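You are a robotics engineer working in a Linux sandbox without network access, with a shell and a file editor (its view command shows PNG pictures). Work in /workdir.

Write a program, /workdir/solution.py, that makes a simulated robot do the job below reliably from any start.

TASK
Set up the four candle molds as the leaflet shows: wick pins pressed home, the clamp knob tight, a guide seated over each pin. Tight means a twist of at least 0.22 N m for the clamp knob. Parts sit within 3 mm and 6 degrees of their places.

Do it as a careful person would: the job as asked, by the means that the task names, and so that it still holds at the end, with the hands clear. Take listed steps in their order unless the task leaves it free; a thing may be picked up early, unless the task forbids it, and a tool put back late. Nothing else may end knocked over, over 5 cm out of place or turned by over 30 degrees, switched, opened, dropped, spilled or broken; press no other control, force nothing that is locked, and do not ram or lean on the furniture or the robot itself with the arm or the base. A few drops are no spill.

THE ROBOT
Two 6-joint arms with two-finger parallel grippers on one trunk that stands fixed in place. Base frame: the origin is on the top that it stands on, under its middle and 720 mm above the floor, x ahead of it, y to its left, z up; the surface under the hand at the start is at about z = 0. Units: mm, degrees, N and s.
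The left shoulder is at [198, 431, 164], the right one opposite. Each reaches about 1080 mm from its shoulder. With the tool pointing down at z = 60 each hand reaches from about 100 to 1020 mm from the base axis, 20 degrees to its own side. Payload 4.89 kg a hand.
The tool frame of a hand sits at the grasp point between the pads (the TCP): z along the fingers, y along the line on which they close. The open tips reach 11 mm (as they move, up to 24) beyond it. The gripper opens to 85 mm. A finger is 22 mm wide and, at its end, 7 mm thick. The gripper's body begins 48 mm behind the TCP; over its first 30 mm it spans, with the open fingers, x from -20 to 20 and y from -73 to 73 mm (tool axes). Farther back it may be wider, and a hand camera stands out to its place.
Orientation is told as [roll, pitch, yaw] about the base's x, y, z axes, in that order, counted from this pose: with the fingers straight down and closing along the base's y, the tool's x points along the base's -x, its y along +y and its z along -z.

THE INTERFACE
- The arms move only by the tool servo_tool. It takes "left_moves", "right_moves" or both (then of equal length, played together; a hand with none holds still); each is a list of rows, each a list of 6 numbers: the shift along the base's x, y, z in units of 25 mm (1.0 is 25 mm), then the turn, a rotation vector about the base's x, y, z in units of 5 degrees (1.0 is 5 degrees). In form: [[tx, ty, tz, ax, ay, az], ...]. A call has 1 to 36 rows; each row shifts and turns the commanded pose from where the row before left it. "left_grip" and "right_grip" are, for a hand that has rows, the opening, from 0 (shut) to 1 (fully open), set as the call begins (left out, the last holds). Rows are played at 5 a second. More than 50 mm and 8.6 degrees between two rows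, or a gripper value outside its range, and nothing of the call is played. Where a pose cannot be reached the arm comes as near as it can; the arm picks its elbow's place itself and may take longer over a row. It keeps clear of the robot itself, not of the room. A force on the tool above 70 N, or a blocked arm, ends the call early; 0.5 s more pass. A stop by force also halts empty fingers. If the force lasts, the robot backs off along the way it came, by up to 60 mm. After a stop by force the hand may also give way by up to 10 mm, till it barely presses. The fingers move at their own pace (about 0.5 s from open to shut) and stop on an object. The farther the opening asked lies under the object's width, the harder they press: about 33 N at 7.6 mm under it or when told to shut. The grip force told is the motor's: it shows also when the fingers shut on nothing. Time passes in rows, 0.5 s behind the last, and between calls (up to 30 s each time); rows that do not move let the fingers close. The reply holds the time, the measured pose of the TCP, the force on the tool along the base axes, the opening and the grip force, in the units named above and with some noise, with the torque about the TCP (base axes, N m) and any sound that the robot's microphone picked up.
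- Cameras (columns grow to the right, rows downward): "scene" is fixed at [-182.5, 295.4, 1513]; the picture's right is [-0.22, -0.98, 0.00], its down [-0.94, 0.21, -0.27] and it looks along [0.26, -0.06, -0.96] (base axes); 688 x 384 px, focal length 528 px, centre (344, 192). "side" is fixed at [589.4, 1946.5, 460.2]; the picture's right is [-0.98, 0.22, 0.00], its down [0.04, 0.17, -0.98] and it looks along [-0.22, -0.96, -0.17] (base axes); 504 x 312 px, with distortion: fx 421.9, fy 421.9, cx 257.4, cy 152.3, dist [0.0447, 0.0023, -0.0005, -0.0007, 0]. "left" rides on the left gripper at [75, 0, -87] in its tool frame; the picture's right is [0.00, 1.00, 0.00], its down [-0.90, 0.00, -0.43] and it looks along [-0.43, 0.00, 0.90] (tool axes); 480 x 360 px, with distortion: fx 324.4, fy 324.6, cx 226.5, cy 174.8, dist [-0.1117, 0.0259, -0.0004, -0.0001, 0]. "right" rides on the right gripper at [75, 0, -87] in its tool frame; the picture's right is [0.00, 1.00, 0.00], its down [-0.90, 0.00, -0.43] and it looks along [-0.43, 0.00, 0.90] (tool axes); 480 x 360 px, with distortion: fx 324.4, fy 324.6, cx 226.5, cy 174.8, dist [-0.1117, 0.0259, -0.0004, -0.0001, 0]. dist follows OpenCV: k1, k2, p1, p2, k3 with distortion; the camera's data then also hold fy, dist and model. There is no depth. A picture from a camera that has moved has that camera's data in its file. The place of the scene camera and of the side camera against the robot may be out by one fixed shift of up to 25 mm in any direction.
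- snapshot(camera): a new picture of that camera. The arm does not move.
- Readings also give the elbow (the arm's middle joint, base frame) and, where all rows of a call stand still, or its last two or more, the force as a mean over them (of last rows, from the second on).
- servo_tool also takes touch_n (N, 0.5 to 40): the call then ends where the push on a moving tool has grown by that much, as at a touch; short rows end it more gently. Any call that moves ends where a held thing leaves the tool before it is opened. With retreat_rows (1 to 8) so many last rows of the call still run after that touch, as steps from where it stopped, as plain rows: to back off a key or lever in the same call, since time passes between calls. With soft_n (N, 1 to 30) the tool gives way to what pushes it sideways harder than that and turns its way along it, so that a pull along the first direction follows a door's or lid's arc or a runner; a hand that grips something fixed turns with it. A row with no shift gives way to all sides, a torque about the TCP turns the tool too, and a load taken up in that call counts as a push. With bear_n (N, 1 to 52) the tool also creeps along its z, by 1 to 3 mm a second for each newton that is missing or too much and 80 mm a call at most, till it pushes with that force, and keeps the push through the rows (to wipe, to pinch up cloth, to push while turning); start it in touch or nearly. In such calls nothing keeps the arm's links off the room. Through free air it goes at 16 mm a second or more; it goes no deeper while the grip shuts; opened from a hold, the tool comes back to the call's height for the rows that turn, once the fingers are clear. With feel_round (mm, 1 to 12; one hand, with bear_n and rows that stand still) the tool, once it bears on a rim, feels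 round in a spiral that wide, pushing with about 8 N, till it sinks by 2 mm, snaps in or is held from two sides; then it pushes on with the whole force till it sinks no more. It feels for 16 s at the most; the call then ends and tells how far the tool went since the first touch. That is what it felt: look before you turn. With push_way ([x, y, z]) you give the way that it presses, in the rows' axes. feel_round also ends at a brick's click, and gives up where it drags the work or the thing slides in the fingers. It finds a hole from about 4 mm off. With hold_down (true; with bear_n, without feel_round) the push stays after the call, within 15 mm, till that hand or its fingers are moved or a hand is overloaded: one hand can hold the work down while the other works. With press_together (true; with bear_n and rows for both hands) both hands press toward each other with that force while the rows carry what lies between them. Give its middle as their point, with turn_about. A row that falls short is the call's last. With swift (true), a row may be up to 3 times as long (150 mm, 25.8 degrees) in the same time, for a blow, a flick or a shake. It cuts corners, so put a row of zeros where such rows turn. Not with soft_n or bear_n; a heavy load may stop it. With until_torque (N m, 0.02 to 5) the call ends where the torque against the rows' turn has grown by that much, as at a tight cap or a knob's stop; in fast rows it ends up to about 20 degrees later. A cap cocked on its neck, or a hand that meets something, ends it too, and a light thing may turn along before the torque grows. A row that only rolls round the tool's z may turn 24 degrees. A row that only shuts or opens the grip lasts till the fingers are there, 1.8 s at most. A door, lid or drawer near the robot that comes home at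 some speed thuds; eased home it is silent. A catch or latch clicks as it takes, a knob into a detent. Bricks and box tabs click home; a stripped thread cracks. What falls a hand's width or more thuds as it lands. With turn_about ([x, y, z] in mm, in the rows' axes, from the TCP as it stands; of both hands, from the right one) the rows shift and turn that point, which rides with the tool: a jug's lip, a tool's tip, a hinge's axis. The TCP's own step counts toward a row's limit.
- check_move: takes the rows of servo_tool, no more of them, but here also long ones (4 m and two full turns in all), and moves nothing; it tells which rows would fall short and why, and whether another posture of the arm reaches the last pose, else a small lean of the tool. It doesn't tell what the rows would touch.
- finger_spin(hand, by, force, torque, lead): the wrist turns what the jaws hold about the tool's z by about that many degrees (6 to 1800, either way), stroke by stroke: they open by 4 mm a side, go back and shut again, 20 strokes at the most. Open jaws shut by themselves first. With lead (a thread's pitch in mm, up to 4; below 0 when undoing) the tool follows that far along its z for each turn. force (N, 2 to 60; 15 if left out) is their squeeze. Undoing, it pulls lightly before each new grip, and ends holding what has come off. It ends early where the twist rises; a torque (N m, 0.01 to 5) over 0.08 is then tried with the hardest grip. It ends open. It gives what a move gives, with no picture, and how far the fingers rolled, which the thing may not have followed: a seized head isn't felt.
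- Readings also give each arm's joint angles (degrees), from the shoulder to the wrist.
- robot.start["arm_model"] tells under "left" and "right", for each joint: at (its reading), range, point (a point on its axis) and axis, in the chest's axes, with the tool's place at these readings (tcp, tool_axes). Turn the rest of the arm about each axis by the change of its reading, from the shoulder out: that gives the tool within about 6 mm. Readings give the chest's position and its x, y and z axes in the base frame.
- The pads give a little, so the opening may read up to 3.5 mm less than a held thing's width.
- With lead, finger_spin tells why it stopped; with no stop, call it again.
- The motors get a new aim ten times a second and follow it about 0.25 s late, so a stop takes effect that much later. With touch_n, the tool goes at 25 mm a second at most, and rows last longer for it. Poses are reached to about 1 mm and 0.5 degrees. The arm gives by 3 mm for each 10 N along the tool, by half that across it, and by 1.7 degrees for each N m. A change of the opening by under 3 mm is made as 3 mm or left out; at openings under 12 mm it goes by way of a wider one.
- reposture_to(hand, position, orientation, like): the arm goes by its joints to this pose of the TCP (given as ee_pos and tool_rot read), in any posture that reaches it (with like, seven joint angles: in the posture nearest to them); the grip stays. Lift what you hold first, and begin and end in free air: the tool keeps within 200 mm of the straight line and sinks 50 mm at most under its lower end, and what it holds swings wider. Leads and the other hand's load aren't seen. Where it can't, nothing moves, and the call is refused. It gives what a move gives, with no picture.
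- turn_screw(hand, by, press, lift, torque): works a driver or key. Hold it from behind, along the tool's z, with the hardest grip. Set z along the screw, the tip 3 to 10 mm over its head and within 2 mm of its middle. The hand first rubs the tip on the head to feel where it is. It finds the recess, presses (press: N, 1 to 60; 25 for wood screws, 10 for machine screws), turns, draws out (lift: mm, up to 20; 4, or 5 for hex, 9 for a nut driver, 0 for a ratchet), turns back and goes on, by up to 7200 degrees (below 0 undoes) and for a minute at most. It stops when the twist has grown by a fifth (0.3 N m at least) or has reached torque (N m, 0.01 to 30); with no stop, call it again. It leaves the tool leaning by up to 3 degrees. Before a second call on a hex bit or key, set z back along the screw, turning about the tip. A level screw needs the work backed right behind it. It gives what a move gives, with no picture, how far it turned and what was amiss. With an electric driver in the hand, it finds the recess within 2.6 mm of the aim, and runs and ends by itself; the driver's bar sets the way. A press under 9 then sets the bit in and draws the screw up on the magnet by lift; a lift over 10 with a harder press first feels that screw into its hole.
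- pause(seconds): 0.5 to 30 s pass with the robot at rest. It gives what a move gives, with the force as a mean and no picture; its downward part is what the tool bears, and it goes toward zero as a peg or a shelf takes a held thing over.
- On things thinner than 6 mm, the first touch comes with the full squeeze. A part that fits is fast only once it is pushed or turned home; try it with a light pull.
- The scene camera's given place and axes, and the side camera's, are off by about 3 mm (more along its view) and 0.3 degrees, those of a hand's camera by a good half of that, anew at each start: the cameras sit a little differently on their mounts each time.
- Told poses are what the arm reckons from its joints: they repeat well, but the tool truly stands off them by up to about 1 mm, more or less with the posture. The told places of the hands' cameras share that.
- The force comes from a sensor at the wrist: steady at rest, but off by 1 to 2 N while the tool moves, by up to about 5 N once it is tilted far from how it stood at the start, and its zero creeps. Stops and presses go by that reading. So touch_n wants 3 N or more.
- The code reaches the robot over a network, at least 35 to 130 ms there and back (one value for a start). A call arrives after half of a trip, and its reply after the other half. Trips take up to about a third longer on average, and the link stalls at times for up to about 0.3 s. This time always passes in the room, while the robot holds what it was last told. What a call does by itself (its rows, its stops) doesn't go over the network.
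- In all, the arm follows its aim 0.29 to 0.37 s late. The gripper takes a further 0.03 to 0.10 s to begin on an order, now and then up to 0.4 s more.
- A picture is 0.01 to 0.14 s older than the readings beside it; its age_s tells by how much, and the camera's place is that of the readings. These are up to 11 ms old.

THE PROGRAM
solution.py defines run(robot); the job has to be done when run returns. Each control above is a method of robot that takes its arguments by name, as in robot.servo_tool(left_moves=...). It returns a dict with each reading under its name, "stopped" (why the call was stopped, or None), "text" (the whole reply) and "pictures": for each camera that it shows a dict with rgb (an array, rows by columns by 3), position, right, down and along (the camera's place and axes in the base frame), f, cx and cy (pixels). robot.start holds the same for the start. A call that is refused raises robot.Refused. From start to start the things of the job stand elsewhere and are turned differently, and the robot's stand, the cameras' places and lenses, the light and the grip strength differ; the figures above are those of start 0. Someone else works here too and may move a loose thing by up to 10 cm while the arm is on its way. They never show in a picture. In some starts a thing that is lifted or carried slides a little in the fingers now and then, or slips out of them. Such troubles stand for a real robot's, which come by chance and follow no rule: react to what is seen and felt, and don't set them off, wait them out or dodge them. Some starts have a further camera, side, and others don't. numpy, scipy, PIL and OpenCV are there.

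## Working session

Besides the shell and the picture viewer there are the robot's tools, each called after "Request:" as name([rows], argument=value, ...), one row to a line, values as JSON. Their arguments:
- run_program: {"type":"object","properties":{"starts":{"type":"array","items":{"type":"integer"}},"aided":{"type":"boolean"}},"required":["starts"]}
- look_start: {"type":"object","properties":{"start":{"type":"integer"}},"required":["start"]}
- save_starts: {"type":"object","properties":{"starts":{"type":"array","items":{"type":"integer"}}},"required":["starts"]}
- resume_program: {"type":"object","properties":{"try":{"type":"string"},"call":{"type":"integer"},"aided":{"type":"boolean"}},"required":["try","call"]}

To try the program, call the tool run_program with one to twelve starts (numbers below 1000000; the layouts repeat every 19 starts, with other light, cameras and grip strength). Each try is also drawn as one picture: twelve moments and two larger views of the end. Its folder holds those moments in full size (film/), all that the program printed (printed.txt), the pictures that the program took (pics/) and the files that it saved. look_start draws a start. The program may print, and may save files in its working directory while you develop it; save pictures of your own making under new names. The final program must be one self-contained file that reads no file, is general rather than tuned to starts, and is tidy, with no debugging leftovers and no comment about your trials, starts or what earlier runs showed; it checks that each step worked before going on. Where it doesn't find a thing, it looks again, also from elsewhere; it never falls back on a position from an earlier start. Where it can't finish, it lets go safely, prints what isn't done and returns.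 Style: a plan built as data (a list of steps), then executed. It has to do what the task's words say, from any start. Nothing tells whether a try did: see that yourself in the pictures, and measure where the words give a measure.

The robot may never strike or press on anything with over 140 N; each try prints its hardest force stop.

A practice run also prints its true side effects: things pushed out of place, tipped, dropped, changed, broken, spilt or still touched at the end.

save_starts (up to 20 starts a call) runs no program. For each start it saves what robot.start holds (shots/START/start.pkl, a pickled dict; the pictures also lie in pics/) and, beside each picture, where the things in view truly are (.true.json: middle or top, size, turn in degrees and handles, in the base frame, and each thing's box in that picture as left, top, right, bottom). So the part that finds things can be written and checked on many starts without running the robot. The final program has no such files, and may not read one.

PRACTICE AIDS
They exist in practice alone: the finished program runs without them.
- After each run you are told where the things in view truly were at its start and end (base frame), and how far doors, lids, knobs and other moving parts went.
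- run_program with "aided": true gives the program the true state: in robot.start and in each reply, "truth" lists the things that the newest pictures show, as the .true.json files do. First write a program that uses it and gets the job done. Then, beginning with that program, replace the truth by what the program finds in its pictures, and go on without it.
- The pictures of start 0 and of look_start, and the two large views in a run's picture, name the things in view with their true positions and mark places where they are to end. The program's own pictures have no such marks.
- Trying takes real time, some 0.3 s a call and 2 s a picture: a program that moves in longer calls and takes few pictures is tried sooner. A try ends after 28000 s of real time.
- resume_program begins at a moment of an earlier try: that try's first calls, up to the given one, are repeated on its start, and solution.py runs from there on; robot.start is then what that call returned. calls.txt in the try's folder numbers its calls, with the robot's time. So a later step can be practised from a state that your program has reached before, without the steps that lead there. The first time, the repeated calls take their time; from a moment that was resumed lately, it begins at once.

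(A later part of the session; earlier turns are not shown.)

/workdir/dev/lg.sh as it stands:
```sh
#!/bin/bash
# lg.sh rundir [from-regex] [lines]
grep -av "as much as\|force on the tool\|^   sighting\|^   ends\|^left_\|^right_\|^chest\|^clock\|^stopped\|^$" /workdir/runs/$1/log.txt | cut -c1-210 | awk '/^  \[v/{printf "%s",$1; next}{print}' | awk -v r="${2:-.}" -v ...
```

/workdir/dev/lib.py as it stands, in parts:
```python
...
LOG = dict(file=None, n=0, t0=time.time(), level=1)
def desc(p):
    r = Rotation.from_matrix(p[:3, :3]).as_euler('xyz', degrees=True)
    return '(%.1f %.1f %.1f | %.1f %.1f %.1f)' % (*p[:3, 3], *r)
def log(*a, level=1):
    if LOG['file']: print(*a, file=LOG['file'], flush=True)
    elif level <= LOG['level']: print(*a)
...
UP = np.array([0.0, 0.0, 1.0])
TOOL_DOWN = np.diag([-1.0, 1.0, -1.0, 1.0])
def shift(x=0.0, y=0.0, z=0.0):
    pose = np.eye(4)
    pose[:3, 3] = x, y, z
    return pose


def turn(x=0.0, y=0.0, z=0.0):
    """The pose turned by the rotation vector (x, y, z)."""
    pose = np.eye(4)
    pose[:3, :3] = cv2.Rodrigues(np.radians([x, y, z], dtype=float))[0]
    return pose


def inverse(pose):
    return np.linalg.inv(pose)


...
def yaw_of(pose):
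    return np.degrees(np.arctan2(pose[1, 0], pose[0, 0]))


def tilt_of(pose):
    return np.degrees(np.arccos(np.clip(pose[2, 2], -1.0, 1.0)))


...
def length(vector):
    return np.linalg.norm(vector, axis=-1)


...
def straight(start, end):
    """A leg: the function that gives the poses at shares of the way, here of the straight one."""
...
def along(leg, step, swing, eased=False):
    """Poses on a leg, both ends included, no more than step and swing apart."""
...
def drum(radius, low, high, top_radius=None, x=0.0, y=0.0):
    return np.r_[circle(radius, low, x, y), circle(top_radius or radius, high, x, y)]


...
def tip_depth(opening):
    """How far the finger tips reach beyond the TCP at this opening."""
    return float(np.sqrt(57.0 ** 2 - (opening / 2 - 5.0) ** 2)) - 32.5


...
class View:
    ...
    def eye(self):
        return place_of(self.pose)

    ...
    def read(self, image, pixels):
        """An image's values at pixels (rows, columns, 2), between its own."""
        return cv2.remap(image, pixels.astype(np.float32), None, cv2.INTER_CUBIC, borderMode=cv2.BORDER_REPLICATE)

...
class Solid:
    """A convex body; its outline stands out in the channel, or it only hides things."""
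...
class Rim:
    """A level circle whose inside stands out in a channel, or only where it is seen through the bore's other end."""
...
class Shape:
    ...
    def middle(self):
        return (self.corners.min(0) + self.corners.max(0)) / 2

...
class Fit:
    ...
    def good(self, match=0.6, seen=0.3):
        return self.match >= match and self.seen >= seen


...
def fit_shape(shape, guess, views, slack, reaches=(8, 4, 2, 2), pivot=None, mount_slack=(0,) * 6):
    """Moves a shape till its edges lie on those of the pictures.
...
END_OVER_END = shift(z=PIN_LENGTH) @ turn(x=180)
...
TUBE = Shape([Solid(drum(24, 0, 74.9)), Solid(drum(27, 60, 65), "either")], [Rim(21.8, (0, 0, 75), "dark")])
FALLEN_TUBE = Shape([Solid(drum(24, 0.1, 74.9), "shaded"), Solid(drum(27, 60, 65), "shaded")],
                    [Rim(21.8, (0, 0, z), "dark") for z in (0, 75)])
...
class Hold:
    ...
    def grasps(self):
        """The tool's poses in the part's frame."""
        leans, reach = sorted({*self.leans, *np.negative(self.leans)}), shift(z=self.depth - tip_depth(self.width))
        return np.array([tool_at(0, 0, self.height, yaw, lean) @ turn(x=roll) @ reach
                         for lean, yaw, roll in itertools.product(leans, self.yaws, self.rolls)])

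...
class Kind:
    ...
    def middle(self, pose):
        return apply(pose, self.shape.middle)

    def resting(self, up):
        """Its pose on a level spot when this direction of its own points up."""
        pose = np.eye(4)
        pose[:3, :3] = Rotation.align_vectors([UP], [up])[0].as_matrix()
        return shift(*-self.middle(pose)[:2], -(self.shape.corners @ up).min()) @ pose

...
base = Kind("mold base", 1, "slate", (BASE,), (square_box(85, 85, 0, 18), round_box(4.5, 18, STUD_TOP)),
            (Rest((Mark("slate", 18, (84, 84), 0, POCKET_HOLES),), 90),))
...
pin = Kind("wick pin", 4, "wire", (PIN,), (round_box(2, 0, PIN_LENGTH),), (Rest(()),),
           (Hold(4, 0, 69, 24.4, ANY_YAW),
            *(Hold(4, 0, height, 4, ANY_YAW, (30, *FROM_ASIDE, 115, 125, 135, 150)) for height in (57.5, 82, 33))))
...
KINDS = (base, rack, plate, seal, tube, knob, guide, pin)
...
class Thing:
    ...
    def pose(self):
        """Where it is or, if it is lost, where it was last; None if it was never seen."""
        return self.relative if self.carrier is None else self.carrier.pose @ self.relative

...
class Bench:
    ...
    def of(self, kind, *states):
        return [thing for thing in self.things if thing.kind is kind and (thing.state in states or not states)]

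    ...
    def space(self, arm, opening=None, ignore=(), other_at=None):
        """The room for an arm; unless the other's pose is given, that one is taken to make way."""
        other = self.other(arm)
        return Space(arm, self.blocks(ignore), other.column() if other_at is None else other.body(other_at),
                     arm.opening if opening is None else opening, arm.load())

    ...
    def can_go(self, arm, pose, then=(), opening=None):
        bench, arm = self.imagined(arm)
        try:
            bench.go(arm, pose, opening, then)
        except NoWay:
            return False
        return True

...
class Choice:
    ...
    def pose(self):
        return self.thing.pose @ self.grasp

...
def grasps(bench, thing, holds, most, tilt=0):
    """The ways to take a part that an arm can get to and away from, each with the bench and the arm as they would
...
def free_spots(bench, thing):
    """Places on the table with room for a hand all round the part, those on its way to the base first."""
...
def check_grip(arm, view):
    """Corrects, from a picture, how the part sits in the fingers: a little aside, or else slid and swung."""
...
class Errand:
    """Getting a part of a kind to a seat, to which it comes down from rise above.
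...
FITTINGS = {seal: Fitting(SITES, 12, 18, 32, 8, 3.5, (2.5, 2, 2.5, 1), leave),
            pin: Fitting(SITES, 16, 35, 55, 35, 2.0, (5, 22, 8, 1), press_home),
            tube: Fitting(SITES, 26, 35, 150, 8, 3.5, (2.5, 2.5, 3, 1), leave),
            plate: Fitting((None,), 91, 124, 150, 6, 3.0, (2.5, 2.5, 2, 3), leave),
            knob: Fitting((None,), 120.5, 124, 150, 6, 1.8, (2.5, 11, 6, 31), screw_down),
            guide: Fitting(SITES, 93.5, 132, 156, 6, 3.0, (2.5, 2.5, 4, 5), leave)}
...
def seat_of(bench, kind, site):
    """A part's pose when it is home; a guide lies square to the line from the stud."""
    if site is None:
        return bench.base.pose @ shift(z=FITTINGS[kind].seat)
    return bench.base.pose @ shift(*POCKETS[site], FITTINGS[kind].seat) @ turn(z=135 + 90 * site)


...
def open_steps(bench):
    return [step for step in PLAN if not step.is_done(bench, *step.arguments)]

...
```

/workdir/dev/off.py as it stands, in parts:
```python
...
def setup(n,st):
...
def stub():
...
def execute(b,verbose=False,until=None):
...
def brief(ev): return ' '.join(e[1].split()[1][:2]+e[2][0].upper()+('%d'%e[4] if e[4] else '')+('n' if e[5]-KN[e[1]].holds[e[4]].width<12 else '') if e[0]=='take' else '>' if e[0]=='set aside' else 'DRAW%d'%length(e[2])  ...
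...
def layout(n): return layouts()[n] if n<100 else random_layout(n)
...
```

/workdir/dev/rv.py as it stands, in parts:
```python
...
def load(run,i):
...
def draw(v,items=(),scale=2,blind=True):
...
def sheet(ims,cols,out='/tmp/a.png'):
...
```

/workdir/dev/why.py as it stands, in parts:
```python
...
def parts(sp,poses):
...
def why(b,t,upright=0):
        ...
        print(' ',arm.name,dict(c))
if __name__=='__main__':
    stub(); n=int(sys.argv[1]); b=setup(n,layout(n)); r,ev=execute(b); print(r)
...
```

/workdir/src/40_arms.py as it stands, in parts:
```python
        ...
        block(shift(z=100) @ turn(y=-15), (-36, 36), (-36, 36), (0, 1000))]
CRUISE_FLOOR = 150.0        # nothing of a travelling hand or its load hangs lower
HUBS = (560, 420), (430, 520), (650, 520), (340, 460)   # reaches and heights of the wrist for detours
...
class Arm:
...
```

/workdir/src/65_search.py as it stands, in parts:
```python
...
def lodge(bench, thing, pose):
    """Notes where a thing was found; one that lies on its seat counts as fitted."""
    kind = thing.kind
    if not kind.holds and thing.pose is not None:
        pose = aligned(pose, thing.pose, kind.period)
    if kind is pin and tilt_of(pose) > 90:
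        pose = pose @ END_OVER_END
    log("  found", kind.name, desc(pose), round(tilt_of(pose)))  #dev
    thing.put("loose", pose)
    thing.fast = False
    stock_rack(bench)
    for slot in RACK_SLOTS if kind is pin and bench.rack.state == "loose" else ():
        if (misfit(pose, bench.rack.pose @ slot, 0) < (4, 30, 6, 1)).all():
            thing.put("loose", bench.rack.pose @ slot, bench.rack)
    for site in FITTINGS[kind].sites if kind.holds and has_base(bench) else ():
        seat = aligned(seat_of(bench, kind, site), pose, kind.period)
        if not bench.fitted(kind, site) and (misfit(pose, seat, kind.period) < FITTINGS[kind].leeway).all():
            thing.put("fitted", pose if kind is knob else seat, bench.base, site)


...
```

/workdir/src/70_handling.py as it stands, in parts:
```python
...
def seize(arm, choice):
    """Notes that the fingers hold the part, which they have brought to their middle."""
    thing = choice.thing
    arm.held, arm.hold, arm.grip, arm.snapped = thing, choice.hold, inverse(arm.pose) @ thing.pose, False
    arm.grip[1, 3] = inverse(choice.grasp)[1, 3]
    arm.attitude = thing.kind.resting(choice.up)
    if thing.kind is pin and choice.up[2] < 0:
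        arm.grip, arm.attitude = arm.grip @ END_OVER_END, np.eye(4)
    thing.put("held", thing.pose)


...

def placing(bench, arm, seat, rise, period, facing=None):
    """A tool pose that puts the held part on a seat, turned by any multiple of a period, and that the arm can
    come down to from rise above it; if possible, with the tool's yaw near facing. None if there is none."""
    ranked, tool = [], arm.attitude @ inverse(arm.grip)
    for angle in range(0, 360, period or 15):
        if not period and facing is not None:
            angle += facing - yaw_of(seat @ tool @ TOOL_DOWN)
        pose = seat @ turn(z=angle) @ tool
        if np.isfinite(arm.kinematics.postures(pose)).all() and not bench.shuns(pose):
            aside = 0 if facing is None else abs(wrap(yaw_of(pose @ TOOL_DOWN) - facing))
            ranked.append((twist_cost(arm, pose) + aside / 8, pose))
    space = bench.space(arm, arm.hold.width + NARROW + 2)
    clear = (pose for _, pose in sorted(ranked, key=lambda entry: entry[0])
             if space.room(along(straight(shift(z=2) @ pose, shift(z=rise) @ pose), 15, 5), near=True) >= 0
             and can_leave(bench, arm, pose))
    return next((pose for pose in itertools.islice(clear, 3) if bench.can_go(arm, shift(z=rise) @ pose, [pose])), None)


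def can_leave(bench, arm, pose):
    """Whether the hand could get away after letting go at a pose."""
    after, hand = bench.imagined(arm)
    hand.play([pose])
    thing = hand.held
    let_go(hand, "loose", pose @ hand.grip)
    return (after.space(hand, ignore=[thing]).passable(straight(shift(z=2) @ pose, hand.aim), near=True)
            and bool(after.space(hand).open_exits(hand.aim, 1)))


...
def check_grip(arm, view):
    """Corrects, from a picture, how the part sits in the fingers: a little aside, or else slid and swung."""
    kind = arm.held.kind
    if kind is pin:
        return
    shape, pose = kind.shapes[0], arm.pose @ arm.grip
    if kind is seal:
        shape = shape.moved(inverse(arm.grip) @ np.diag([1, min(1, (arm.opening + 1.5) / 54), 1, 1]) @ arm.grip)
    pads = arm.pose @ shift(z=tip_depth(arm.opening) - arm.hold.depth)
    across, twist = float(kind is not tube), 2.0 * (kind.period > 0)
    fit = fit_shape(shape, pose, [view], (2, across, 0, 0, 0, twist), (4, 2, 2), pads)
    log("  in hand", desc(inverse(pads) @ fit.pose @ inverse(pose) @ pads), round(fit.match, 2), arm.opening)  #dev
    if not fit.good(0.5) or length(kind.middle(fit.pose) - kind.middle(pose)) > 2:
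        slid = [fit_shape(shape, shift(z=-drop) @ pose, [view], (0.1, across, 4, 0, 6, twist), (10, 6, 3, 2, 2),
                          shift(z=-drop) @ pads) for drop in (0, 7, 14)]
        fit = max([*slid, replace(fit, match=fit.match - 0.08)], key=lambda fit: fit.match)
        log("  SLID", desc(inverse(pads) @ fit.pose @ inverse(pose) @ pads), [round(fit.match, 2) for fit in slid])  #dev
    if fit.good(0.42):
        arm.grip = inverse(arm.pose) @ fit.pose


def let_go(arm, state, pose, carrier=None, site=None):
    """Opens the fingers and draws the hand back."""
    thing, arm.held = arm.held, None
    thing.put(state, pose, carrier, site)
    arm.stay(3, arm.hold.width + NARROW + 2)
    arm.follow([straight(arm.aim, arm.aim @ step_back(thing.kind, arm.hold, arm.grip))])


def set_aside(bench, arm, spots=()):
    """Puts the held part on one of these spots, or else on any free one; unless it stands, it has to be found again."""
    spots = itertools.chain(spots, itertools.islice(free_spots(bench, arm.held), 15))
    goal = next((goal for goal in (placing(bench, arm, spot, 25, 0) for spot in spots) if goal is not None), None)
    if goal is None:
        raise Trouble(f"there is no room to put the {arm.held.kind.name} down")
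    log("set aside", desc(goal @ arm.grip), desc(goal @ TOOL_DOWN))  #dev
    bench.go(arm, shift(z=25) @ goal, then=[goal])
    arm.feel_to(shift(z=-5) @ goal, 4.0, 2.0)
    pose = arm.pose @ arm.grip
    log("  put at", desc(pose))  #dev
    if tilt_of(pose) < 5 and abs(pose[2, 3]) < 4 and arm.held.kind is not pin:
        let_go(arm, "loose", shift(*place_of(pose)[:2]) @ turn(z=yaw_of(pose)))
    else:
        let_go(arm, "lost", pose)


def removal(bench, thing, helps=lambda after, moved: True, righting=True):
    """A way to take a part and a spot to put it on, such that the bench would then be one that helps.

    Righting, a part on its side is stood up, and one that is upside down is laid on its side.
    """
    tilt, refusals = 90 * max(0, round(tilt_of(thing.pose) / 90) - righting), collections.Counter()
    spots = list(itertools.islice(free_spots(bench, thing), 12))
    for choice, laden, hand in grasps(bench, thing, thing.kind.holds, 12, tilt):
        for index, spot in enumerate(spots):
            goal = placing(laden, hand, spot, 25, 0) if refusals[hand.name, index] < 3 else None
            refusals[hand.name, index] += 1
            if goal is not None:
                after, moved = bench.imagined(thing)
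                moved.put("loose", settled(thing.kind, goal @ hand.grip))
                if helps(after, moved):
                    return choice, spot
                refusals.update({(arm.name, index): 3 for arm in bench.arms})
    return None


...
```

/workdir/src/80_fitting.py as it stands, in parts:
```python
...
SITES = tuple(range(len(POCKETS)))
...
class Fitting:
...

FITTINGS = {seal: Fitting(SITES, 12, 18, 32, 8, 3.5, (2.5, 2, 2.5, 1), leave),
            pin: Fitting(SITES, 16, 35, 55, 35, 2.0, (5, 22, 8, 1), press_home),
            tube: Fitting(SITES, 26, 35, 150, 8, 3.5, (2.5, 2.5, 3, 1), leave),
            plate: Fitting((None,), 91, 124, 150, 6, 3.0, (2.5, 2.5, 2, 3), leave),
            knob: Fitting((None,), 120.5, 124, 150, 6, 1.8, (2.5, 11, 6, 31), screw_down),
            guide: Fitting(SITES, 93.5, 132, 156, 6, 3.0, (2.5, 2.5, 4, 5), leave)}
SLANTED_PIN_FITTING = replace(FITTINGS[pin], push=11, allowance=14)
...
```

```bash
cd /workdir/dev; export OMP_NUM_THREADS=1; timeout 300 python3 -u why3.py 74 78 128 169 170 2>&1 | grep -v "  left (\|  right (" | cut -c1-330;  (timeout 500 python3 fall.py 200 600 2 > /tmp/f0.txt 2>&1 & timeout 500 python3 fall.py 201 600 2 > /tmp/f1.txt 2>&1; wait); cat /tmp/f0.txt /tmp/f1.txt | wc -l; cat /tmp/f0.txt /tmp/f1.txt | awk '!/ ok /||$NF>25' | cut -c1-200
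```

```text
--- 74 FAIL seat pin guide 4: no pin guide can be brought to its place  [] base (275.2 107.8 0.0 | 0.0 0.0 3.4)
pin guide (330.4 -23.9 8.0 | 90.0 0.0 1.4) near [('mold base', array([275., 108.])), ('pin rack', array([ 298., -131.]))] leaflet (523.6 42.9 0.0 | 0.0 36.0 -0.1)
  left {'hand': 7}
  right {'hand': 7}
--- 78 FAIL put on the clamp knob: no clamp knob can be brought to its place  [] base (295.8 218.9 0.0 | 0.0 0.0 3.6)
clamp knob (292.0 100.3 16.8 | 90.0 0.0 -154.9) near [('mold base', array([296., 219.])), ('pin rack', array([198.,  18.])), ('pin guide', array([397., 183.])), ('pin guide', array([130., -16.]))] leaflet (542.4 114.6 0.0 | 0.0 27.7 7.2)
  left {'joints': 4, 'axis': 1, 'hand+self+fore': 1, 'hand': 1}
  right {'hand': 4, 'hand+limbs': 2, 'hand+limbs+other': 1}
--- 128 FAIL put on the clamp knob: no clamp knob can be brought to its place  [] base (295.8 218.9 0.0 | 0.0 0.0 3.6)
clamp knob (328.3 102.4 16.8 | 90.0 0.0 -148.9) near [('mold base', array([296., 219.])), ('pin rack', array([198.,  18.])), ('pin guide', array([397., 183.]))] leaflet (542.4 114.6 0.0 | 0.0 27.7 7.2)
  left {'joints': 5, 'hand': 2}
  right {'hand+limbs': 4, 'hand+limbs+other': 1, 'hand': 2}
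--- 169 FAIL seat pin guide 4: no pin guide can be brought to its place  [] base (271.3 -10.9 0.0 | 0.0 0.0 2.9)
pin guide (280.8 -132.2 11.1 | 99.6 0.0 113.4) near [('mold base', array([271., -11.])), ('pin rack', array([ 133., -141.]))] leaflet (567.8 -35.4 0.0 | 0.0 27.7 -0.5)
  left {'hand': 6, 'table+hand': 1}
  right {'hand': 3, 'joints': 4}
--- 170 FAIL seat rubber seal 4: no rubber seal can be brought to its place  [] base (194.8 123.3 0.0 | 0.0 0.0 -1.7)
rubber seal (139.9 329.5 27.0 | -66.5 -90.0 0.0) near [('mold tube', array([294., 430.]))] leaflet (557.3 130.9 0.0 | 0.0 27.7 -2.0)
  left {'axis': 17}
  right {'joints': 13, 'mast+other': 4}
400
264 1 pin guide [ 0.   1.  -0.2] [ 340. -175.] FAIL seat pin guide 4: no pin guide can be brought to its place  cpu 1
394 4 pin guide [ 0.   1.  -0.2] [588.   6.] FAIL seat pin guide 4: no pin guide can be brought to its place  cpu 0
229 9 pin guide [0. 1. 0.] [612.  -8.] FAIL seat pin guide 4: no pin guide can be brought to its place  cpu 0
471 4 wick pin [1. 0. 0.] [218. 306.] FAIL insert wick pin 4: there is no room to put the wick pin down piL3 cpu 11
545 5 rubber seal [0. 0. 1.] [160. 461.] FAIL seat rubber seal 4: no rubber seal can be brought to its place  cpu 3
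```

```bash
cd /workdir/dev; export OMP_NUM_THREADS=1; cat > from_v.py <<'E'
# plans on from a saved state
from rv import *
import why as W
b,arm,v=load(sys.argv[1],int(sys.argv[2])); stub()
for t in b.of(pin,'fitted'): t.fast=True
t0=time.time(); r,ev=execute(b); print(r,brief(ev),'cpu %.0f'%(time.time()-t0))
if r!='ok':
    k=next(k for k in KINDS if k.name in r.split(':')[1])
    for t in b.of(k,'loose'): W.why(b,t,90*round(tilt_of(t.pose)/90))
E
python3 from_v.py 028_start33 70; python3 fall.py 471 | cut -c1-250; cd ..; dev/lg.sh 028_start21 "stand mold tube 4" 45 | grep -v "sighting\|backed\|   fit"; dev/lg.sh 028_start27 "seat rubber seal 4" 25 | grep -v "sighting\|backed\|   fit"
```

```text
ok tuL4n > tuL1 > tuL plR1 > plR knR guR guR guR guR2n > guR cpu 10
take wick pin left (241.6 323.8 28.4 | -0.0 -15.0 -143.4) 3 28.0 [ 1. -0. -0.] 0.0
  closed 3.5 0.0 [0. 0. 0.] (241.6 323.8 24.4 | -0.0 -15.0 -143.4)
471 4 wick pin [1. 0. 0.] [218. 306.] FAIL insert wick pin 4: there is no room to put the wick pin down piL3 cpu 10
== stand mold tube 4 792 real 784 cpu 27
take mold tube left (232.5 449.4 70.3 | 0.0 -15.0 180.0) 1 78.0 [0. 0. 1.] 791.7
[v061  sight mold tube (-0.8 1.2 0.0 | 0.0 0.0 0.0) 0.85 1.0
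[v062  sight mold tube (-0.2 -0.1 0.0 | 0.0 0.0 0.0) 0.85 1.0
  closed 53.5 31.0 [0.21 1.43 0.23] (231.6 450.5 71.0 | 0.0 -14.9 -179.8)
set aside (345.0 360.0 -0.1 | 0.0 0.0 -45.0) (346.5 358.5 70.9 | 0.0 -14.9 135.2)
  put at (345.0 360.2 -0.2 | 0.0 -0.1 -44.7)
take mold tube left (345.0 360.2 70.6 | 0.0 0.0 150.3) 0 78.0 [0. 0. 1.] 830.3
[v063  sight mold tube (0.7 -0.8 0.0 | 0.0 0.0 0.0) 0.8 1.0
[v064  sight mold tube (-0.3 0.0 0.0 | 0.0 0.0 0.0) 0.8 1.0
  closed 53.5 30.6 [-0.3   1.06  0.99] (344.7 359.5 71.2 | -0.2 -0.2 150.0)
[v065  in hand (-1.5 0.0 0.0 | -0.0 0.0 -0.0) 0.2 48.1
  SLID (0.0 -0.0 21.1 | -0.0 -1.3 -0.0) [0.22, 0.18, 0.35]
  sight mold base (-0.1 0.0 0.0 | 0.0 0.0 -0.0) 0.88 0.51
  lowered 44.9 True [ 1.5 -0.3] [0.4 1.4 1. ] 48.1
  felt 40.0 [ 1.1 -1.4] [0.46 2.31 6.97] None
  lowered 40.1 True [ 1.  -1.8] [0.3 1.6 0.3] 47.2
  felt 39.6 [ 1.  -2.2] [0.41 2.42 7.1 ] None
  lowered 40.2 True [ 1.4 -2.3] [0.9 0.9 0.2] 47.2
  felt 39.6 [ 1.8 -2.3] [0.81 2.42 7.05] None
  lowered 39.7 True [ 1.8 -2.2] [0.2 0.7 0.9] 47.2
  felt 39.9 [ 1.6 -3.2] [0.75 2.46 7.07] None
set aside (390.0 300.0 -0.1 | 0.0 0.0 -60.0) (389.7 299.9 71.1 | -0.2 -0.2 134.7)
   stop left stopped in row 17 (left hand): the held thing left the tool; the commanded pose is now the 42.0 (390.2 300.1 143.3 | -0.3 -0.6 134.7) [ 0.9  1.1 -0.2] 956.8
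!! stand mold tube 4: the mold tube has left the left hand
== find what is lost 957 real 1093 cpu 31
  examine [350.  83.  26.]
[v066[v067[v068[v069  sight mold base (0.6 0.1 0.0 | 0.0 0.0 -0.0) 0.85 0.99
  sight mold tube (-0.1 0.1 0.0 | 0.0 0.0 0.0) 0.91 0.96
  sight mold tube (0.1 -0.2 0.0 | 0.0 0.0 0.0) 0.88 0.95
  sight mold tube (0.9 1.0 0.0 | 0.0 0.0 0.0) 0.95 0.84
  sight clamp knob (0.9 1.2 0.0 | 0.0 0.0 -3.6) 0.88 1.0
  sight pin guide (0.5 -0.8 0.0 | 0.0 0.0 0.3) 1.0 1.0
  examine [390. 300. 110.]
[v070[v071[v072[v073  sight mold tube (0.4 -1.6 0.0 | 0.0 0.0 0.0) 0.95 0.95
  found mold tube (366.8 320.7 24.5 | -0.0 -87.4 -40.0) 87
== stand mold tube 4 1006 real 1128 cpu 35
take mold tube left (318.6 363.7 34.9 | -15.5 -14.8 -35.2) 1 65.0 [0. 0. 1.] 1005.7
== seat rubber seal 4 290 real 261 cpu 14
take rubber seal left (208.5 431.6 25.1 | 0.0 30.0 -30.0) 1 77.0 [0. 0. 1.] 289.8
[v031  sight rubber seal (0.0 0.0 0.0 | 0.0 0.0 0.0) 0.0 1.0
!! seat rubber seal 4: the rubber seal is not where it should be
== find what is lost 304 real 271 cpu 16
  examine [202. 435.  12.]
  found rubber seal (263.2 424.3 0.0 | 0.0 0.0 52.4) 0
== seat rubber seal 4 323 real 285 cpu 17
take rubber seal right (263.2 424.3 28.3 | 0.0 0.0 67.4) 0 77.0 [0. 0. 1.] 86.1
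[v034  sight rubber seal (-0.3 0.5 0.0 | 0.0 0.0 -0.0) 1.0 1.0
[v035  sight rubber seal (-0.1 0.1 0.0 | 0.0 0.0 -0.0) 0.98 1.0
  closed 49.0 19.9 [-0.37  0.11  1.09] (262.6 424.8 29.0 | 0.1 0.0 67.7)
[v036  in hand (0.9 -0.7 -0.0 | 0.0 0.0 0.0) 1.0 48.6
  sight mold base (0.1 -0.3 0.0 | 0.0 0.0 0.1) 0.95 0.38
  lowered 0.3 True [-0.5  0.3] [-0.4  0.9  0.2] 48.6
[v037  sight rubber seal (0.4 0.2 0.0 | 0.0 0.0 -0.0) 1.0 0.63
== insert wick pin 1 385 real 334 cpu 19
take wick pin right (142.6 -126.2 74.0 | 0.0 0.0 137.3) 0 28.0 [0. 0. 1.] 384.8
[v038  sight pin rack (0.6 0.4 0.0 | 0.0 0.0 0.1) 1.0 0.68
```

```bash
cd /workdir/dev; export OMP_NUM_THREADS=1; cat > t_slid.py <<'E'
from rv import *
run,i=sys.argv[1],int(sys.argv[2])
b,arm,v=load(run,i); pose=arm.pose@arm.grip; k=arm.held.kind
print(desc(pose),arm.opening,[ (t['centre'],t['tilt'],t['yaw'],t['foot_top_z']) for t in v.truth if t['name']==k.name and length(t['centre']-k.middle(pose))<50])
b2,a2,v2=load(run,i-1)
ims=[draw(v,[(k.shapes[0],pose)]),draw(v2,[])]
check_grip(arm,v); ims[1]=draw(v,[(k.shape,arm.pose@arm.grip)]); sheet(ims,2)
E
python3 t_slid.py 028_start21 65
```

```text
(350.2 82.5 150.0 | -0.3 -0.2 -89.8) 48.1 [([350.0, 81.0, 168.0], 0, -5.0, [130.0, 205.0])]
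  in hand (-1.5 0.0 0.0 | -0.0 0.0 -0.0) 0.2 48.1
  SLID (0.0 -0.0 21.1 | -0.0 -1.3 -0.0) [0.22, 0.18, 0.35]
```

View /tmp/a.png

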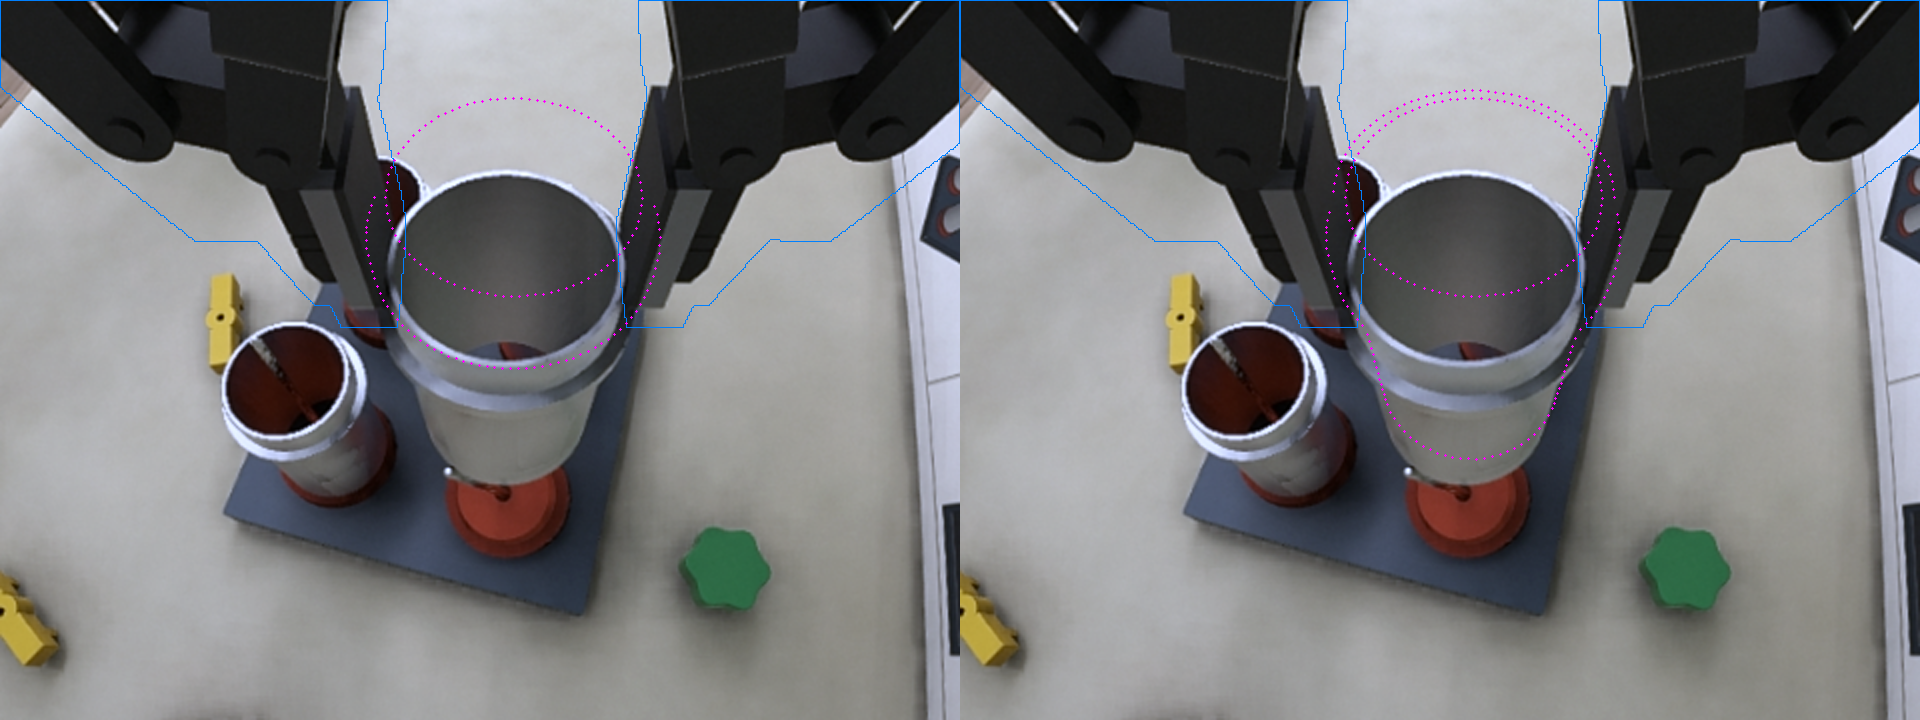

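```bash
cd /workdir; for r in 028_start21 028_start27 028_start33; do grep -a "^==\|in hand\|SLID" runs/$r/log.txt | awk '/^==/{t=$3" "$4" "$5; next}{print t, $0}' | cut -c1-120; done | sort | awk '{print}' | grep "tube\|plate\|knob\|SLID"; cd dev; cat > t_slid2.py <<'E'
from rv import *
import re
for run in sys.argv[1:]:
  txt=open(f'/workdir/runs/{run}/log.txt').read()
  for i in re.findall(r'\[v(\d+) \w+\]\n  in hand',txt):
    b,arm,v=load(run,int(i)); pose=arm.pose@arm.grip; k=arm.held.kind
    if k is not tube: continue
    tr=[np.array(t['centre']) for t in v.truth if t['name']==k.name and length(t['centre']-k.middle(pose))<40]
    pads=arm.pose@shift(z=tip_depth(arm.opening)-arm.hold.depth)
    for name,shape in (('up',TUBE),('rims',Shape([Solid(drum(24,0,74.9)),Solid(drum(27,60,65))],[Rim(21.8,(0,0,75),'dark')])),('fall',FALLEN_TUBE)):
        fits=[fit_shape(shape,shift(z=-d)@pose,[v],(0.1,1,5,2,6,0),(10,6,3,2,2),shift(z=-d)@pads) for d in (0,7,14,21)]
        f=max(fits,key=lambda f:f.match); print(run,i,name,[round(f.match,2) for f in fits],desc(inverse(pads)@f.pose@inverse(pose)@pads),'err',(k.middle(f.pose)-tr[0]).round(1) if tr else None)
E
OMP_NUM_THREADS=1 python3 t_slid2.py 028_start21 028_start33
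```

```text
mold tube 1   SLID (-0.0 -0.0 0.1 | 0.0 -3.4 -0.0) [0.61, 0.61, 0.18]
mold tube 1   in hand (-0.0 -0.0 0.0 | -0.0 0.0 -0.0) 0.57 54.0
mold tube 1   in hand (-0.5 -0.0 0.0 | -0.0 0.0 -0.0) 0.33 53.0
mold tube 1   in hand (-0.8 -0.0 0.0 | 0.0 0.0 0.0) 0.7 52.7
mold tube 2   SLID (-0.0 -0.0 -1.1 | -0.0 -2.7 0.0) [0.65, 0.65, 0.19]
mold tube 2   SLID (0.0 0.0 0.9 | -0.0 -3.6 0.0) [0.65, 0.65, 0.15]
mold tube 2   in hand (-0.6 0.0 0.0 | 0.0 0.0 0.0) 0.41 53.1
mold tube 2   in hand (-1.1 -0.0 0.0 | 0.0 0.0 0.0) 0.44 53.6
mold tube 2   in hand (0.2 0.0 0.0 | -0.0 0.0 0.0) 0.55 53.7
mold tube 3   in hand (-0.3 0.0 0.0 | 0.0 0.0 -0.0) 0.59 52.7
mold tube 3   in hand (-0.9 -0.0 -0.0 | -0.0 0.0 -0.0) 0.84 53.2
mold tube 3   in hand (1.2 0.0 0.0 | -0.0 0.0 0.0) 0.69 52.7
mold tube 4   SLID (0.0 -0.0 21.1 | -0.0 -1.3 -0.0) [0.22, 0.18, 0.35]
mold tube 4   in hand (-0.0 -0.0 -0.0 | 0.0 0.0 -0.0) 0.62 54.0
mold tube 4   in hand (-0.1 0.0 0.0 | 0.0 0.0 0.0) 0.57 53.6
mold tube 4   in hand (-1.5 0.0 0.0 | -0.0 0.0 -0.0) 0.2 48.1
on the clamp   SLID (0.8 -0.6 3.2 | 0.0 0.3 0.5) [0.61, 0.62, 0.5]
rubber seal 1   SLID (0.1 -0.2 2.5 | -0.0 1.9 -0.0) [0.91, 0.92, 0.63]
028_start21 049 up [0.72, 0.72, 0.24, 0.23] (-0.0 -0.1 -0.8 | -0.1 -2.6 0.0) err [-1.3 -0.4  0.6]
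028_start21 049 rims [0.89, 0.89, 0.24, 0.25] (0.0 -0.1 -0.7 | -0.1 -2.1 0.0) err [-1.2 -0.2  0.5]
028_start21 049 fall [0.7, 0.77, 0.22, 0.23] (0.1 -0.2 -0.3 | 0.0 -1.1 -0.0) err [-0.9  0.2  0.1]
028_start21 053 up [0.71, 0.72, 0.14, 0.17] (0.1 -0.6 0.7 | 1.2 -3.1 -0.0) err [ 0.4 -2.4 -0.8]
028_start21 053 rims [0.76, 0.76, 0.21, 0.17] (0.0 -0.4 0.7 | 1.0 -3.4 -0.0) err [ 0.6 -2.4 -0.8]
028_start21 053 fall [0.66, 0.65, 0.21, 0.24] (0.1 -0.5 2.7 | 0.5 -0.2 -0.0) err [-0.2 -1.2 -2.8]
028_start21 059 up [0.74, 0.73, 0.19, 0.23] (0.1 0.1 1.4 | -0.4 -3.5 0.0) err [ 1.6  2.  -1.1]
028_start21 059 rims [0.7, 0.71, 0.23, 0.23] (0.0 0.5 1.2 | -0.1 -4.0 0.0) err [ 1.7  2.3 -1. ]
028_start21 059 fall [0.63, 0.63, 0.21, 0.21] (0.1 0.4 3.3 | -0.2 -0.1 0.0) err [ 0.4  1.1 -3.1]
028_start21 065 up [0.23, 0.19, 0.74, 0.74] (0.0 1.1 20.9 | 0.1 -2.2 -0.0) err [-0.9  2.3 -1.4]
028_start21 065 rims [0.0, 0.6, 0.97, 0.97] (0.1 1.2 21.1 | 0.2 -1.4 -0.0) err [-0.9  1.9 -1.6]
028_start21 065 fall [0.26, 0.29, 0.88, 0.9] (0.1 1.3 21.7 | -0.0 0.2 -0.0) err [-0.9  1.1 -2.2]
028_start21 078 up [0.89, 0.89, 0.2, 0.19] (0.1 0.6 -0.1 | 0.0 0.0 0.0) err [-1.1 -0.1  0.2]
028_start21 078 rims [1.0, 1.0, 0.23, 0.2] (0.0 0.6 -0.2 | 0.0 -0.2 -0.0) err [-1.1  0.   0.2]
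028_start21 078 fall [0.87, 0.87, 0.24, 0.26] (0.0 0.6 0.1 | -0.0 0.2 -0.0) err [-1.1 -0.2 -0. ]
028_start33 047 up [0.66, 0.67, 0.19, 0.25] (0.0 -0.6 0.0 | 0.6 -3.0 -0.0) err [-1.3 -1.  -0.3]
028_start33 047 rims [0.83, 0.83, 0.24, 0.26] (0.0 -0.6 0.0 | 0.7 -2.9 -0.0) err [-1.3 -1.  -0.3]
028_start33 047 fall [0.65, 0.65, 0.17, 0.23] (0.0 -0.5 1.8 | 0.2 -0.5 -0.0) err [-0.3 -0.5 -2.1]
028_start33 051 up [0.81, 0.81, 0.17, 0.21] (0.0 0.8 0.3 | 1.1 -2.8 -0.0) err [ 0.9 -0.7 -0.6]
028_start33 051 rims [0.84, 0.84, 0.2, 0.24] (0.0 0.8 0.3 | 1.0 -2.9 -0.0) err [ 1.  -0.6 -0.7]
028_start33 051 fall [0.63, 0.63, 0.23, 0.26] (0.0 0.8 2.1 | 0.0 -0.5 -0.0) err [ 0.6  0.4 -2.5]
028_start33 068 up [0.9, 0.9, 0.22, 0.25] (0.1 0.6 -0.6 | 0.0 -0.1 -0.0) err [-0.8  0.1 -0. ]
028_start33 068 rims [1.0, 1.0, 0.3, 0.34] (0.0 0.6 -0.7 | 0.0 -0.5 -0.0) err [-0.6  0.3  0.1]
028_start33 068 fall [0.78, 0.78, 0.28, 0.25] (0.1 0.6 -0.6 | 0.1 -0.0 -0.0) err [-0.8  0.1 -0. ]
```

```bash
cd /workdir/dev; cat > t_slid2.py <<'E'
from rv import *
import re
lib.LOG['level']=0
for run in sys.argv[1:]:
  txt=open(f'/workdir/runs/{run}/log.txt').read()
  for i in re.findall(r'\[v(\d+) \w+\]\n  in hand',txt):
    b,arm,v=load(run,int(i)); pose=arm.pose@arm.grip; k=arm.held.kind
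    if k not in (tube,plate,knob): continue
    tr=[np.array(t['centre']) for t in v.truth if t['name']==k.name and length(t['centre']-k.middle(pose))<40]
    if not tr: continue
    pads=arm.pose@shift(z=tip_depth(arm.opening)-arm.hold.depth); out=''
    E=lambda p:(arm.pose[:3,:3].T@(k.middle(p)-tr[0])).round(1)
    for name,shape in zip(('up','fall'),k.shapes):
        f=fit_shape(shape,pose,[v],(2,1,0,0,0,2.*(k.period>0)),(4,2,2),pads)
        g=max((fit_shape(shape,shift(z=-d)@pose,[v],(0.3,1,5,1,6,2.*(k.period>0)),(10,6,3,2,2),shift(z=-d)@pads) for d in (0,7,14,21)),key=lambda f:f.match)
        out+=' %s %.2f %s / %.2f %s'%(name,f.match,E(f.pose),g.match,E(g.pose))
    print(run[-2:],i,k.name[-4:],E(pose),out)
E
OMP_NUM_THREADS=1 python3 t_slid2.py 028_start21 028_start27 028_start33
```

```text
21 049 tube [-0.1 -0.6  0.2]  up 0.70 [-1.  -0.7  0.2] / 0.72 [-1.3 -0.7 -0.6] fall 0.45 [ 0.6 -0.5  0.2] / 0.69 [-0.2 -0.7 -0.6]
21 053 tube [-0.7 -0.4  0.1]  up 0.57 [-1.2 -1.1  0.1] / 0.72 [-1.6 -1.3  0.5] fall 0.74 [ 0.3 -1.2  0.1] / 0.67 [-0.1 -1.   1. ]
21 059 tube [-1.1 -0.1 -0.2]  up 0.90 [ 0.1  0.4 -0.2] / 0.75 [-2.1  0.4  0.7] fall 0.78 [ 0.1  0.5 -0.2] / 0.63 [-0.8  0.5  2.7]
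21 065 tube [ -1.5  -0.8 -19.5]  up 0.21 [ -2.9  -1.3 -19.5] / 0.72 [-2.5  0.3  1.5] fall 0.12 [  0.1   0.4 -19.5] / 0.93 [-0.9  0.5  1.5]
21 078 tube [-0.2  0.5  0. ]  up 0.88 [-0.3  1.1  0. ] / 0.90 [ 0.2  1.1 -0.5] fall 0.79 [-0.2  1.1  0. ] / 0.86 [ 0.   1.1 -0.1]
21 082 late [ 0.3 -0.2  0.1]  up 0.75 [ 0.  -0.   0.1] / 0.80 [0.  0.1 0.1]
27 052 tube [-0.6  0.3  0.3]  up 0.57 [-0.6  0.1  0.3] / 0.56 [-2.1  0.3  1. ] fall 0.61 [0.5 0.1 0.3] / 0.60 [-0.1  0.1  2.7]
27 056 tube [0.9 0.2 0.4]  up 0.65 [-0.3  0.6  0.4] / 0.76 [ 0.   0.3 -0.9] fall 0.54 [1.1 0.7 0.4] / 0.68 [ 0.9  0.7 -0.9]
27 060 tube [-0.9  0.1  0.5]  up 0.85 [-1.8  0.2  0.5] / 0.94 [-0.5  0.1 -0.9] fall 0.75 [-1.8  0.2  0.5] / 0.77 [-0.7  0.1 -0.8]
27 064 tube [-1.4 -0.5  0.2]  up 0.84 [-1.5 -1.2  0.2] / 0.87 [-1.1 -1.1 -0.3] fall 0.93 [-1.4 -1.2  0.2] / 0.93 [-1.1 -1.1 -0.1]
27 070 late [-2.   0.1 -3. ]  up 0.48 [-0.7 -1.2 -3. ] / 0.72 [-0.8 -0.6 -0.2]
33 047 tube [-0.4  0.7  0.3]  up 0.53 [-1.1 -0.   0.3] / 0.71 [-1.3 -0.2  0.1] fall 0.59 [-0.5 -0.   0.3] / 0.65 [-0.4  0.1  1.9]
33 051 tube [ 0.1 -0.1  0.4]  up 0.93 [0.3 0.6 0.4] / 0.83 [-0.8  0.3  0.4] fall 0.75 [0.2 0.6 0.4] / 0.65 [0.  0.8 2.2]
33 068 tube [0.4 0.1 0.6]  up 0.90 [0.  0.7 0.6] / 0.91 [ 0.8  0.7 -0.4] fall 0.79 [0.1 0.6 0.6] / 0.78 [ 0.7  0.6 -0.3]
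```

```bash
cd /workdir; python3 - <<'E'
p='src/70_handling.py'; s=open(p).read()
old=s[s.index('    across, twist = float(kind is not tube)'):s.index('def let_go')]
new='''    twist = 2.0 * (kind.period > 0)
    firm = fit_shape(shape, pose, [view], (2, 1, 0, 0, 0, twist), (4, 2, 2), pads)
    slid = [fit_shape(shape, shift(z=-drop) @ pose, [view], (0.3, 1, 5, 1, 6, twist), (10, 6, 3, 2, 2),
                      shift(z=-drop) @ pads) for drop in (0, 7, 14, 21)]
    fit = max([firm, *slid], key=lambda fit: fit.match + 0.2 * (fit is firm))
    log("  in hand" if fit is firm else "  in hand SLID", desc(inverse(pads) @ fit.pose @ inverse(pose) @ pads), round(firm.match, 2), [round(fit.match, 2) for fit in slid], arm.opening)  #dev
    if fit.good(0.42):
        arm.grip = inverse(arm.pose) @ fit.pose


'''
s=s.replace(old,new)
s=s.replace('''    arm.attitude = thing.kind.resting(choice.up)
    if thing.kind is pin and choice.up[2] < 0:
        arm.grip, arm.attitude = arm.grip @ END_OVER_END, np.eye(4)
''','''    up = choice.up
    if thing.kind is pin and up[2] < 0:
        arm.grip, up = arm.grip @ END_OVER_END, UP
    if thing.kind is pin and choice.hold is not pin.holds[0]:
        up = -arm.grip[2, :3] * (1, 1, 0) / length(arm.grip[2, :2])
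    arm.attitude = thing.kind.resting(up)
''')
s=s.replace('''def placing(bench, arm, seat, rise, period, facing=None):''','''def placing(bench, arm, seat, rise, period, facing=None, attitude=np.eye(4)):''')
s=s.replace("ranked, tool = [], arm.attitude @ inverse(arm.grip)","ranked, tool = [], attitude @ inverse(arm.grip)")
s=s.replace('''def can_leave(''','''def laying(bench, arm, spot):
    """A tool pose that puts the held part down on a spot of the table, or None."""
    return placing(bench, arm, spot, 25, 0, attitude=arm.attitude)


def can_leave(''')
s=s.replace("(placing(bench, arm, spot, 25, 0) for spot in spots)","(laying(bench, arm, spot) for spot in spots)")
s=s.replace("goal = placing(laden, hand, spot, 25, 0) if","goal = laying(laden, hand, spot) if")
open(p,'w').write(s)
p='src/40_arms.py'; s=open(p).read()
s=s.replace("CRUISE_FLOOR = 150.0        # nothing of a travelling hand or its load hangs lower","CRUISE_FLOOR = 160.0        # a travelling hand and its load clear the pins, even if the load slides")
open(p,'w').write(s)
p='src/80_fitting.py'; s=open(p).read()
s=s.replace("Fitting(SITES, 16, 35, 55,","Fitting(SITES, 16, 35, 60,").replace("Fitting(SITES, 26, 35, 150,","Fitting(SITES, 26, 35, 160,").replace("Fitting((None,), 91, 124, 150,","Fitting((None,), 91, 124, 160,").replace("120.5, 124, 150,","120.5, 124, 160,").replace("93.5, 132, 156,","93.5, 132, 160,").replace("Fitting(SITES, 12, 18, 32,","Fitting(SITES, 12, 18, 36,")
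open(p,'w').write(s)
p='src/65_search.py'; s=open(p).read()
s=s.replace('''    log("  found", kind.name, desc(pose), round(tilt_of(pose)))  #dev
''','''    log("  found", kind.name, desc(pose), round(tilt_of(pose)), truth_near(kind, pose))  #dev
''')
open(p,'w').write(s)
E
cat >> dev/devlog.py <<'E'
def truth_near(kind, pose):
    m = kind.middle(pose); c = [t for t in LOG.get('truth') or [] if t['name'] == kind.name]
    if not c: return ''
    t = min(c, key=lambda t: length(t['centre'] - m))
    return 'TRUE off %s tilt %s' % ((t['centre'] - m).round(0), t['tilt'])
E
cat > dev/inject.py <<'E'
# dev only: lets things go on purpose, to practise the recovery
_play, _lift, _run = Arm.play, lift, run
INJ = dict(at=None, n=0, rnd=None)
CHANCE = {seal: 0.1, pin: 0.22, tube: 0.1, plate: 0.3, knob: 0.35, guide: 0.1}
def lift(arm, choice):
    if type(arm) is Arm:
        INJ['at'] = None
        if INJ['n'] < 4 and INJ['rnd'].uniform() < CHANCE[choice.thing.kind]:
            INJ['at'] = int(INJ['rnd'].integers(4, 40))
    _lift(arm, choice)
def play(self, poses, opening=None, **options):
    poses = list(poses)
    if self.held and INJ['at'] is not None and opening is None and set(options) <= {'touch_n'} and options.get('touch_n', 10) == 10:
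        k = INJ['at']
        if k >= len(poses):
            INJ['at'] -= len(poses)
        else:
            INJ['at'] = None; INJ['n'] += 1
            stopped = k and _play(self, poses[:k], **options)
            if stopped: return stopped
            log('   INJECT', self.held.kind.name, desc(self.pose @ self.grip))
            _play(self, (poses[k:] + poses[-1:] * 3)[:3], self.opening + 7)
            return _play(self, [self.aim] * 3, self.hold.squeeze)
    return _play(self, poses, opening, **options)
Arm.play = play
def run(robot):
    INJ['rnd'] = np.random.default_rng(int(robot.start['pictures']['scene']['rgb'][::7, ::7].sum()))
    _run(robot)
E
cd dev; ./build.sh; export OMP_NUM_THREADS=1; (python3 off.py 0 1 2 4 5 6 7 8 & python3 off.py 9 10 11 12 13 14 15 16; wait) | cut -c1-220; python3 fall.py 471 | tail -1; ./build.sh dev/inject.py
```

```text
0 ok seL seR seL1 > seL seL1 > seL piL piR piR piR tuL tuL tuL tuL1 > tuL plR1 > plR knL guR guL guR guR rows 848s cpu 20s
9 ok seL seL seL tuL > seL1 > seL piL piL piR piR tuL tuL tuL1 > tuL tuL1 > tuL plR1 > plR knL guL guL guL guR rows 808s cpu 32s
1 ok seL seL seR seL1 > seL piR piR piR piR tuL tuL tuL tuL plR1 > plR knR guR guR guR guR rows 762s cpu 15s
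2 ok seL seR seL seL1 > seL piR piR piR piR tuL tuL tuL1 > tuL tuL1 > tuL plR knL guL guRn guR guR2 > guR rows 809s cpu 19s
10 ok seL seR seL seL1 > seL piR piR piR piR tuR tuL tuL tuL plR1 > plL knR guR guL guL1 > guR guR1 > guL rows 916s cpu 35s
4 ok seR seL seL seL1 > seL piL piL piR piR tuL tuR tuL tuL plR1 > plR knL guL guL guR guR rows 742s cpu 16s
11 FAIL lay on the clamp plate: no clamp plate can be brought to its place seR seL seL seR piR piR piR piR1 piR tuL tuR tuL tuL rows 541s cpu 15s
12 ok DRAW14 seL seR seL seL1 > seL piL piL piR piR tuL tuL tuL tuL1 > tuL plR1 > plR knL guR guR guR guR rows 792s cpu 18s
5 ok seL seL seL1 > seL tuL > seL1 > seL piL piL piR piR tuL tuL tuL tuL1 > tuL plR1 > plR knL guL guR guR2 > guL guL2 > guL rows 915s cpu 37s
13 ok seR seR seL seL1n > seL piR piR piR piR tuL tuL tuL tuL plR1 > plR knR guLn guL guL guR rows 749s cpu 16s
6 FAIL stand mold tube 4: no mold tube can be brought to its place seR seR seL seL1 > seL piL piR piR piR tuL tuL tuL1 > tuL rows 495s cpu 12s
14 ok seL seR seL seL piR piR piR piR tuL tuR tuL tuL1 > tuL plR1 > plR knR guR guR guR guR2n > guR rows 795s cpu 15s
7 ok seL seL1 > seR seL seL piL piL piR piR tuL tuL tuL tuL1 > tuL plR1 > plR knL guL guR guL2 > guL guL2 > guL rows 867s cpu 23s
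15 ok seL seR seR seL1 > seL piR piR piR piR tuL tuL tuL tuL plR1 > plR knR guL guR guR guR rows 750s cpu 15s
8 ok seL seL seR seL1 > seL piR piR piR piR tuL tuL tuL tuL plR1 > plR knR guR guR guR guR rows 717s cpu 14s
16 ok seR seL seL seR piR piR piR piR tuL tuL tuL tuL1 > tuL plR knR guR guR guR1 > guR guR1 > guR rows 756s cpu 18s
471 4 wick pin [1. 0. 0.] [218. 306.] FAIL insert wick pin 4: there is no room to put the wick pin down piL3 cpu 10
```

```bash
cd /workdir/dev; export OMP_NUM_THREADS=1; cat > why4.py <<'E'
from off import *
import why as W
def explain(b,kind,site):
    facing=None if site is None else yaw_of(b.base.pose)+225+90*site
    e=Errand(kind,seat_of(b,kind,site),FITTINGS[kind].approach-FITTINGS[kind].seat,facing); print('seat',desc(e.seat),'side',b.side)
    for t in b.of(kind,'loose'):
        W.why(b,t)
        for ch,laden,hand in itertools.islice(grasps(b,t,kind.holds,3),6):
            sp=laden.space(hand,hand.hold.width+13); tool=inverse(hand.grip)
            P=[e.seat@turn(z=a)@tool for a in range(0,360,kind.period or 30)]
            R=[W.parts(sp,along(straight(shift(z=2)@p,shift(z=e.rise)@p),15,5)) for p in P]
            R=[r if r!='ok' else 'leave' if not can_leave(laden,hand,p) else 'go' if not laden.can_go(hand,shift(z=e.rise)@p,[p]) else r for r,p in zip(R,P)]
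            S=[laying(laden,hand,s) is not None for s in itertools.islice(free_spots(b,t),6)]
            print(' grasp',hand.name,kind.holds.index(ch.hold),desc(ch.pose@TOOL_DOWN),dict(collections.Counter(R)),S)
if __name__=='__main__':
  stub()
  for n in map(int,sys.argv[1:]):
    b=setup(n,layout(n)); r,ev=execute(b); print(n,r)
    s=[s for s in open_steps(b) if s.action is fit_part][0]; explain(b,*s.arguments)
E
python3 why4.py 11 > /tmp/f0.txt 2>&1 & python3 why4.py 6 | cut -c1-250; wait; cut -c1-250 /tmp/f0.txt
```

```text
6 FAIL stand mold tube 4: no mold tube can be brought to its place
seat (316.4 155.0 26.0 | 0.0 0.0 51.6) side -590.0
mold tube (555.1 340.3 24.0 | -0.0 87.2 -3.3) near [] leaflet (553.1 153.0 0.0 | 0.0 27.7 -2.0)
  left {'joints': 15, 'hand+limbs': 26}
  right {'joints': 40, 'hand+limbs': 1}
11 FAIL lay on the clamp plate: no clamp plate can be brought to its place
seat (288.9 -182.2 91.0 | 0.0 0.0 85.1) side -625.0
clamp plate (191.9 -678.4 0.0 | 0.0 0.0 84.3) near [] leaflet (557.5 -214.9 0.0 | 0.0 36.0 2.1)
  left {'joints': 112}
  right {'joints': 23, 'hand+limbs': 73, 'hand+limbs+self+fore': 6, 'axis': 8, 'hand+limbs+self': 2}
```

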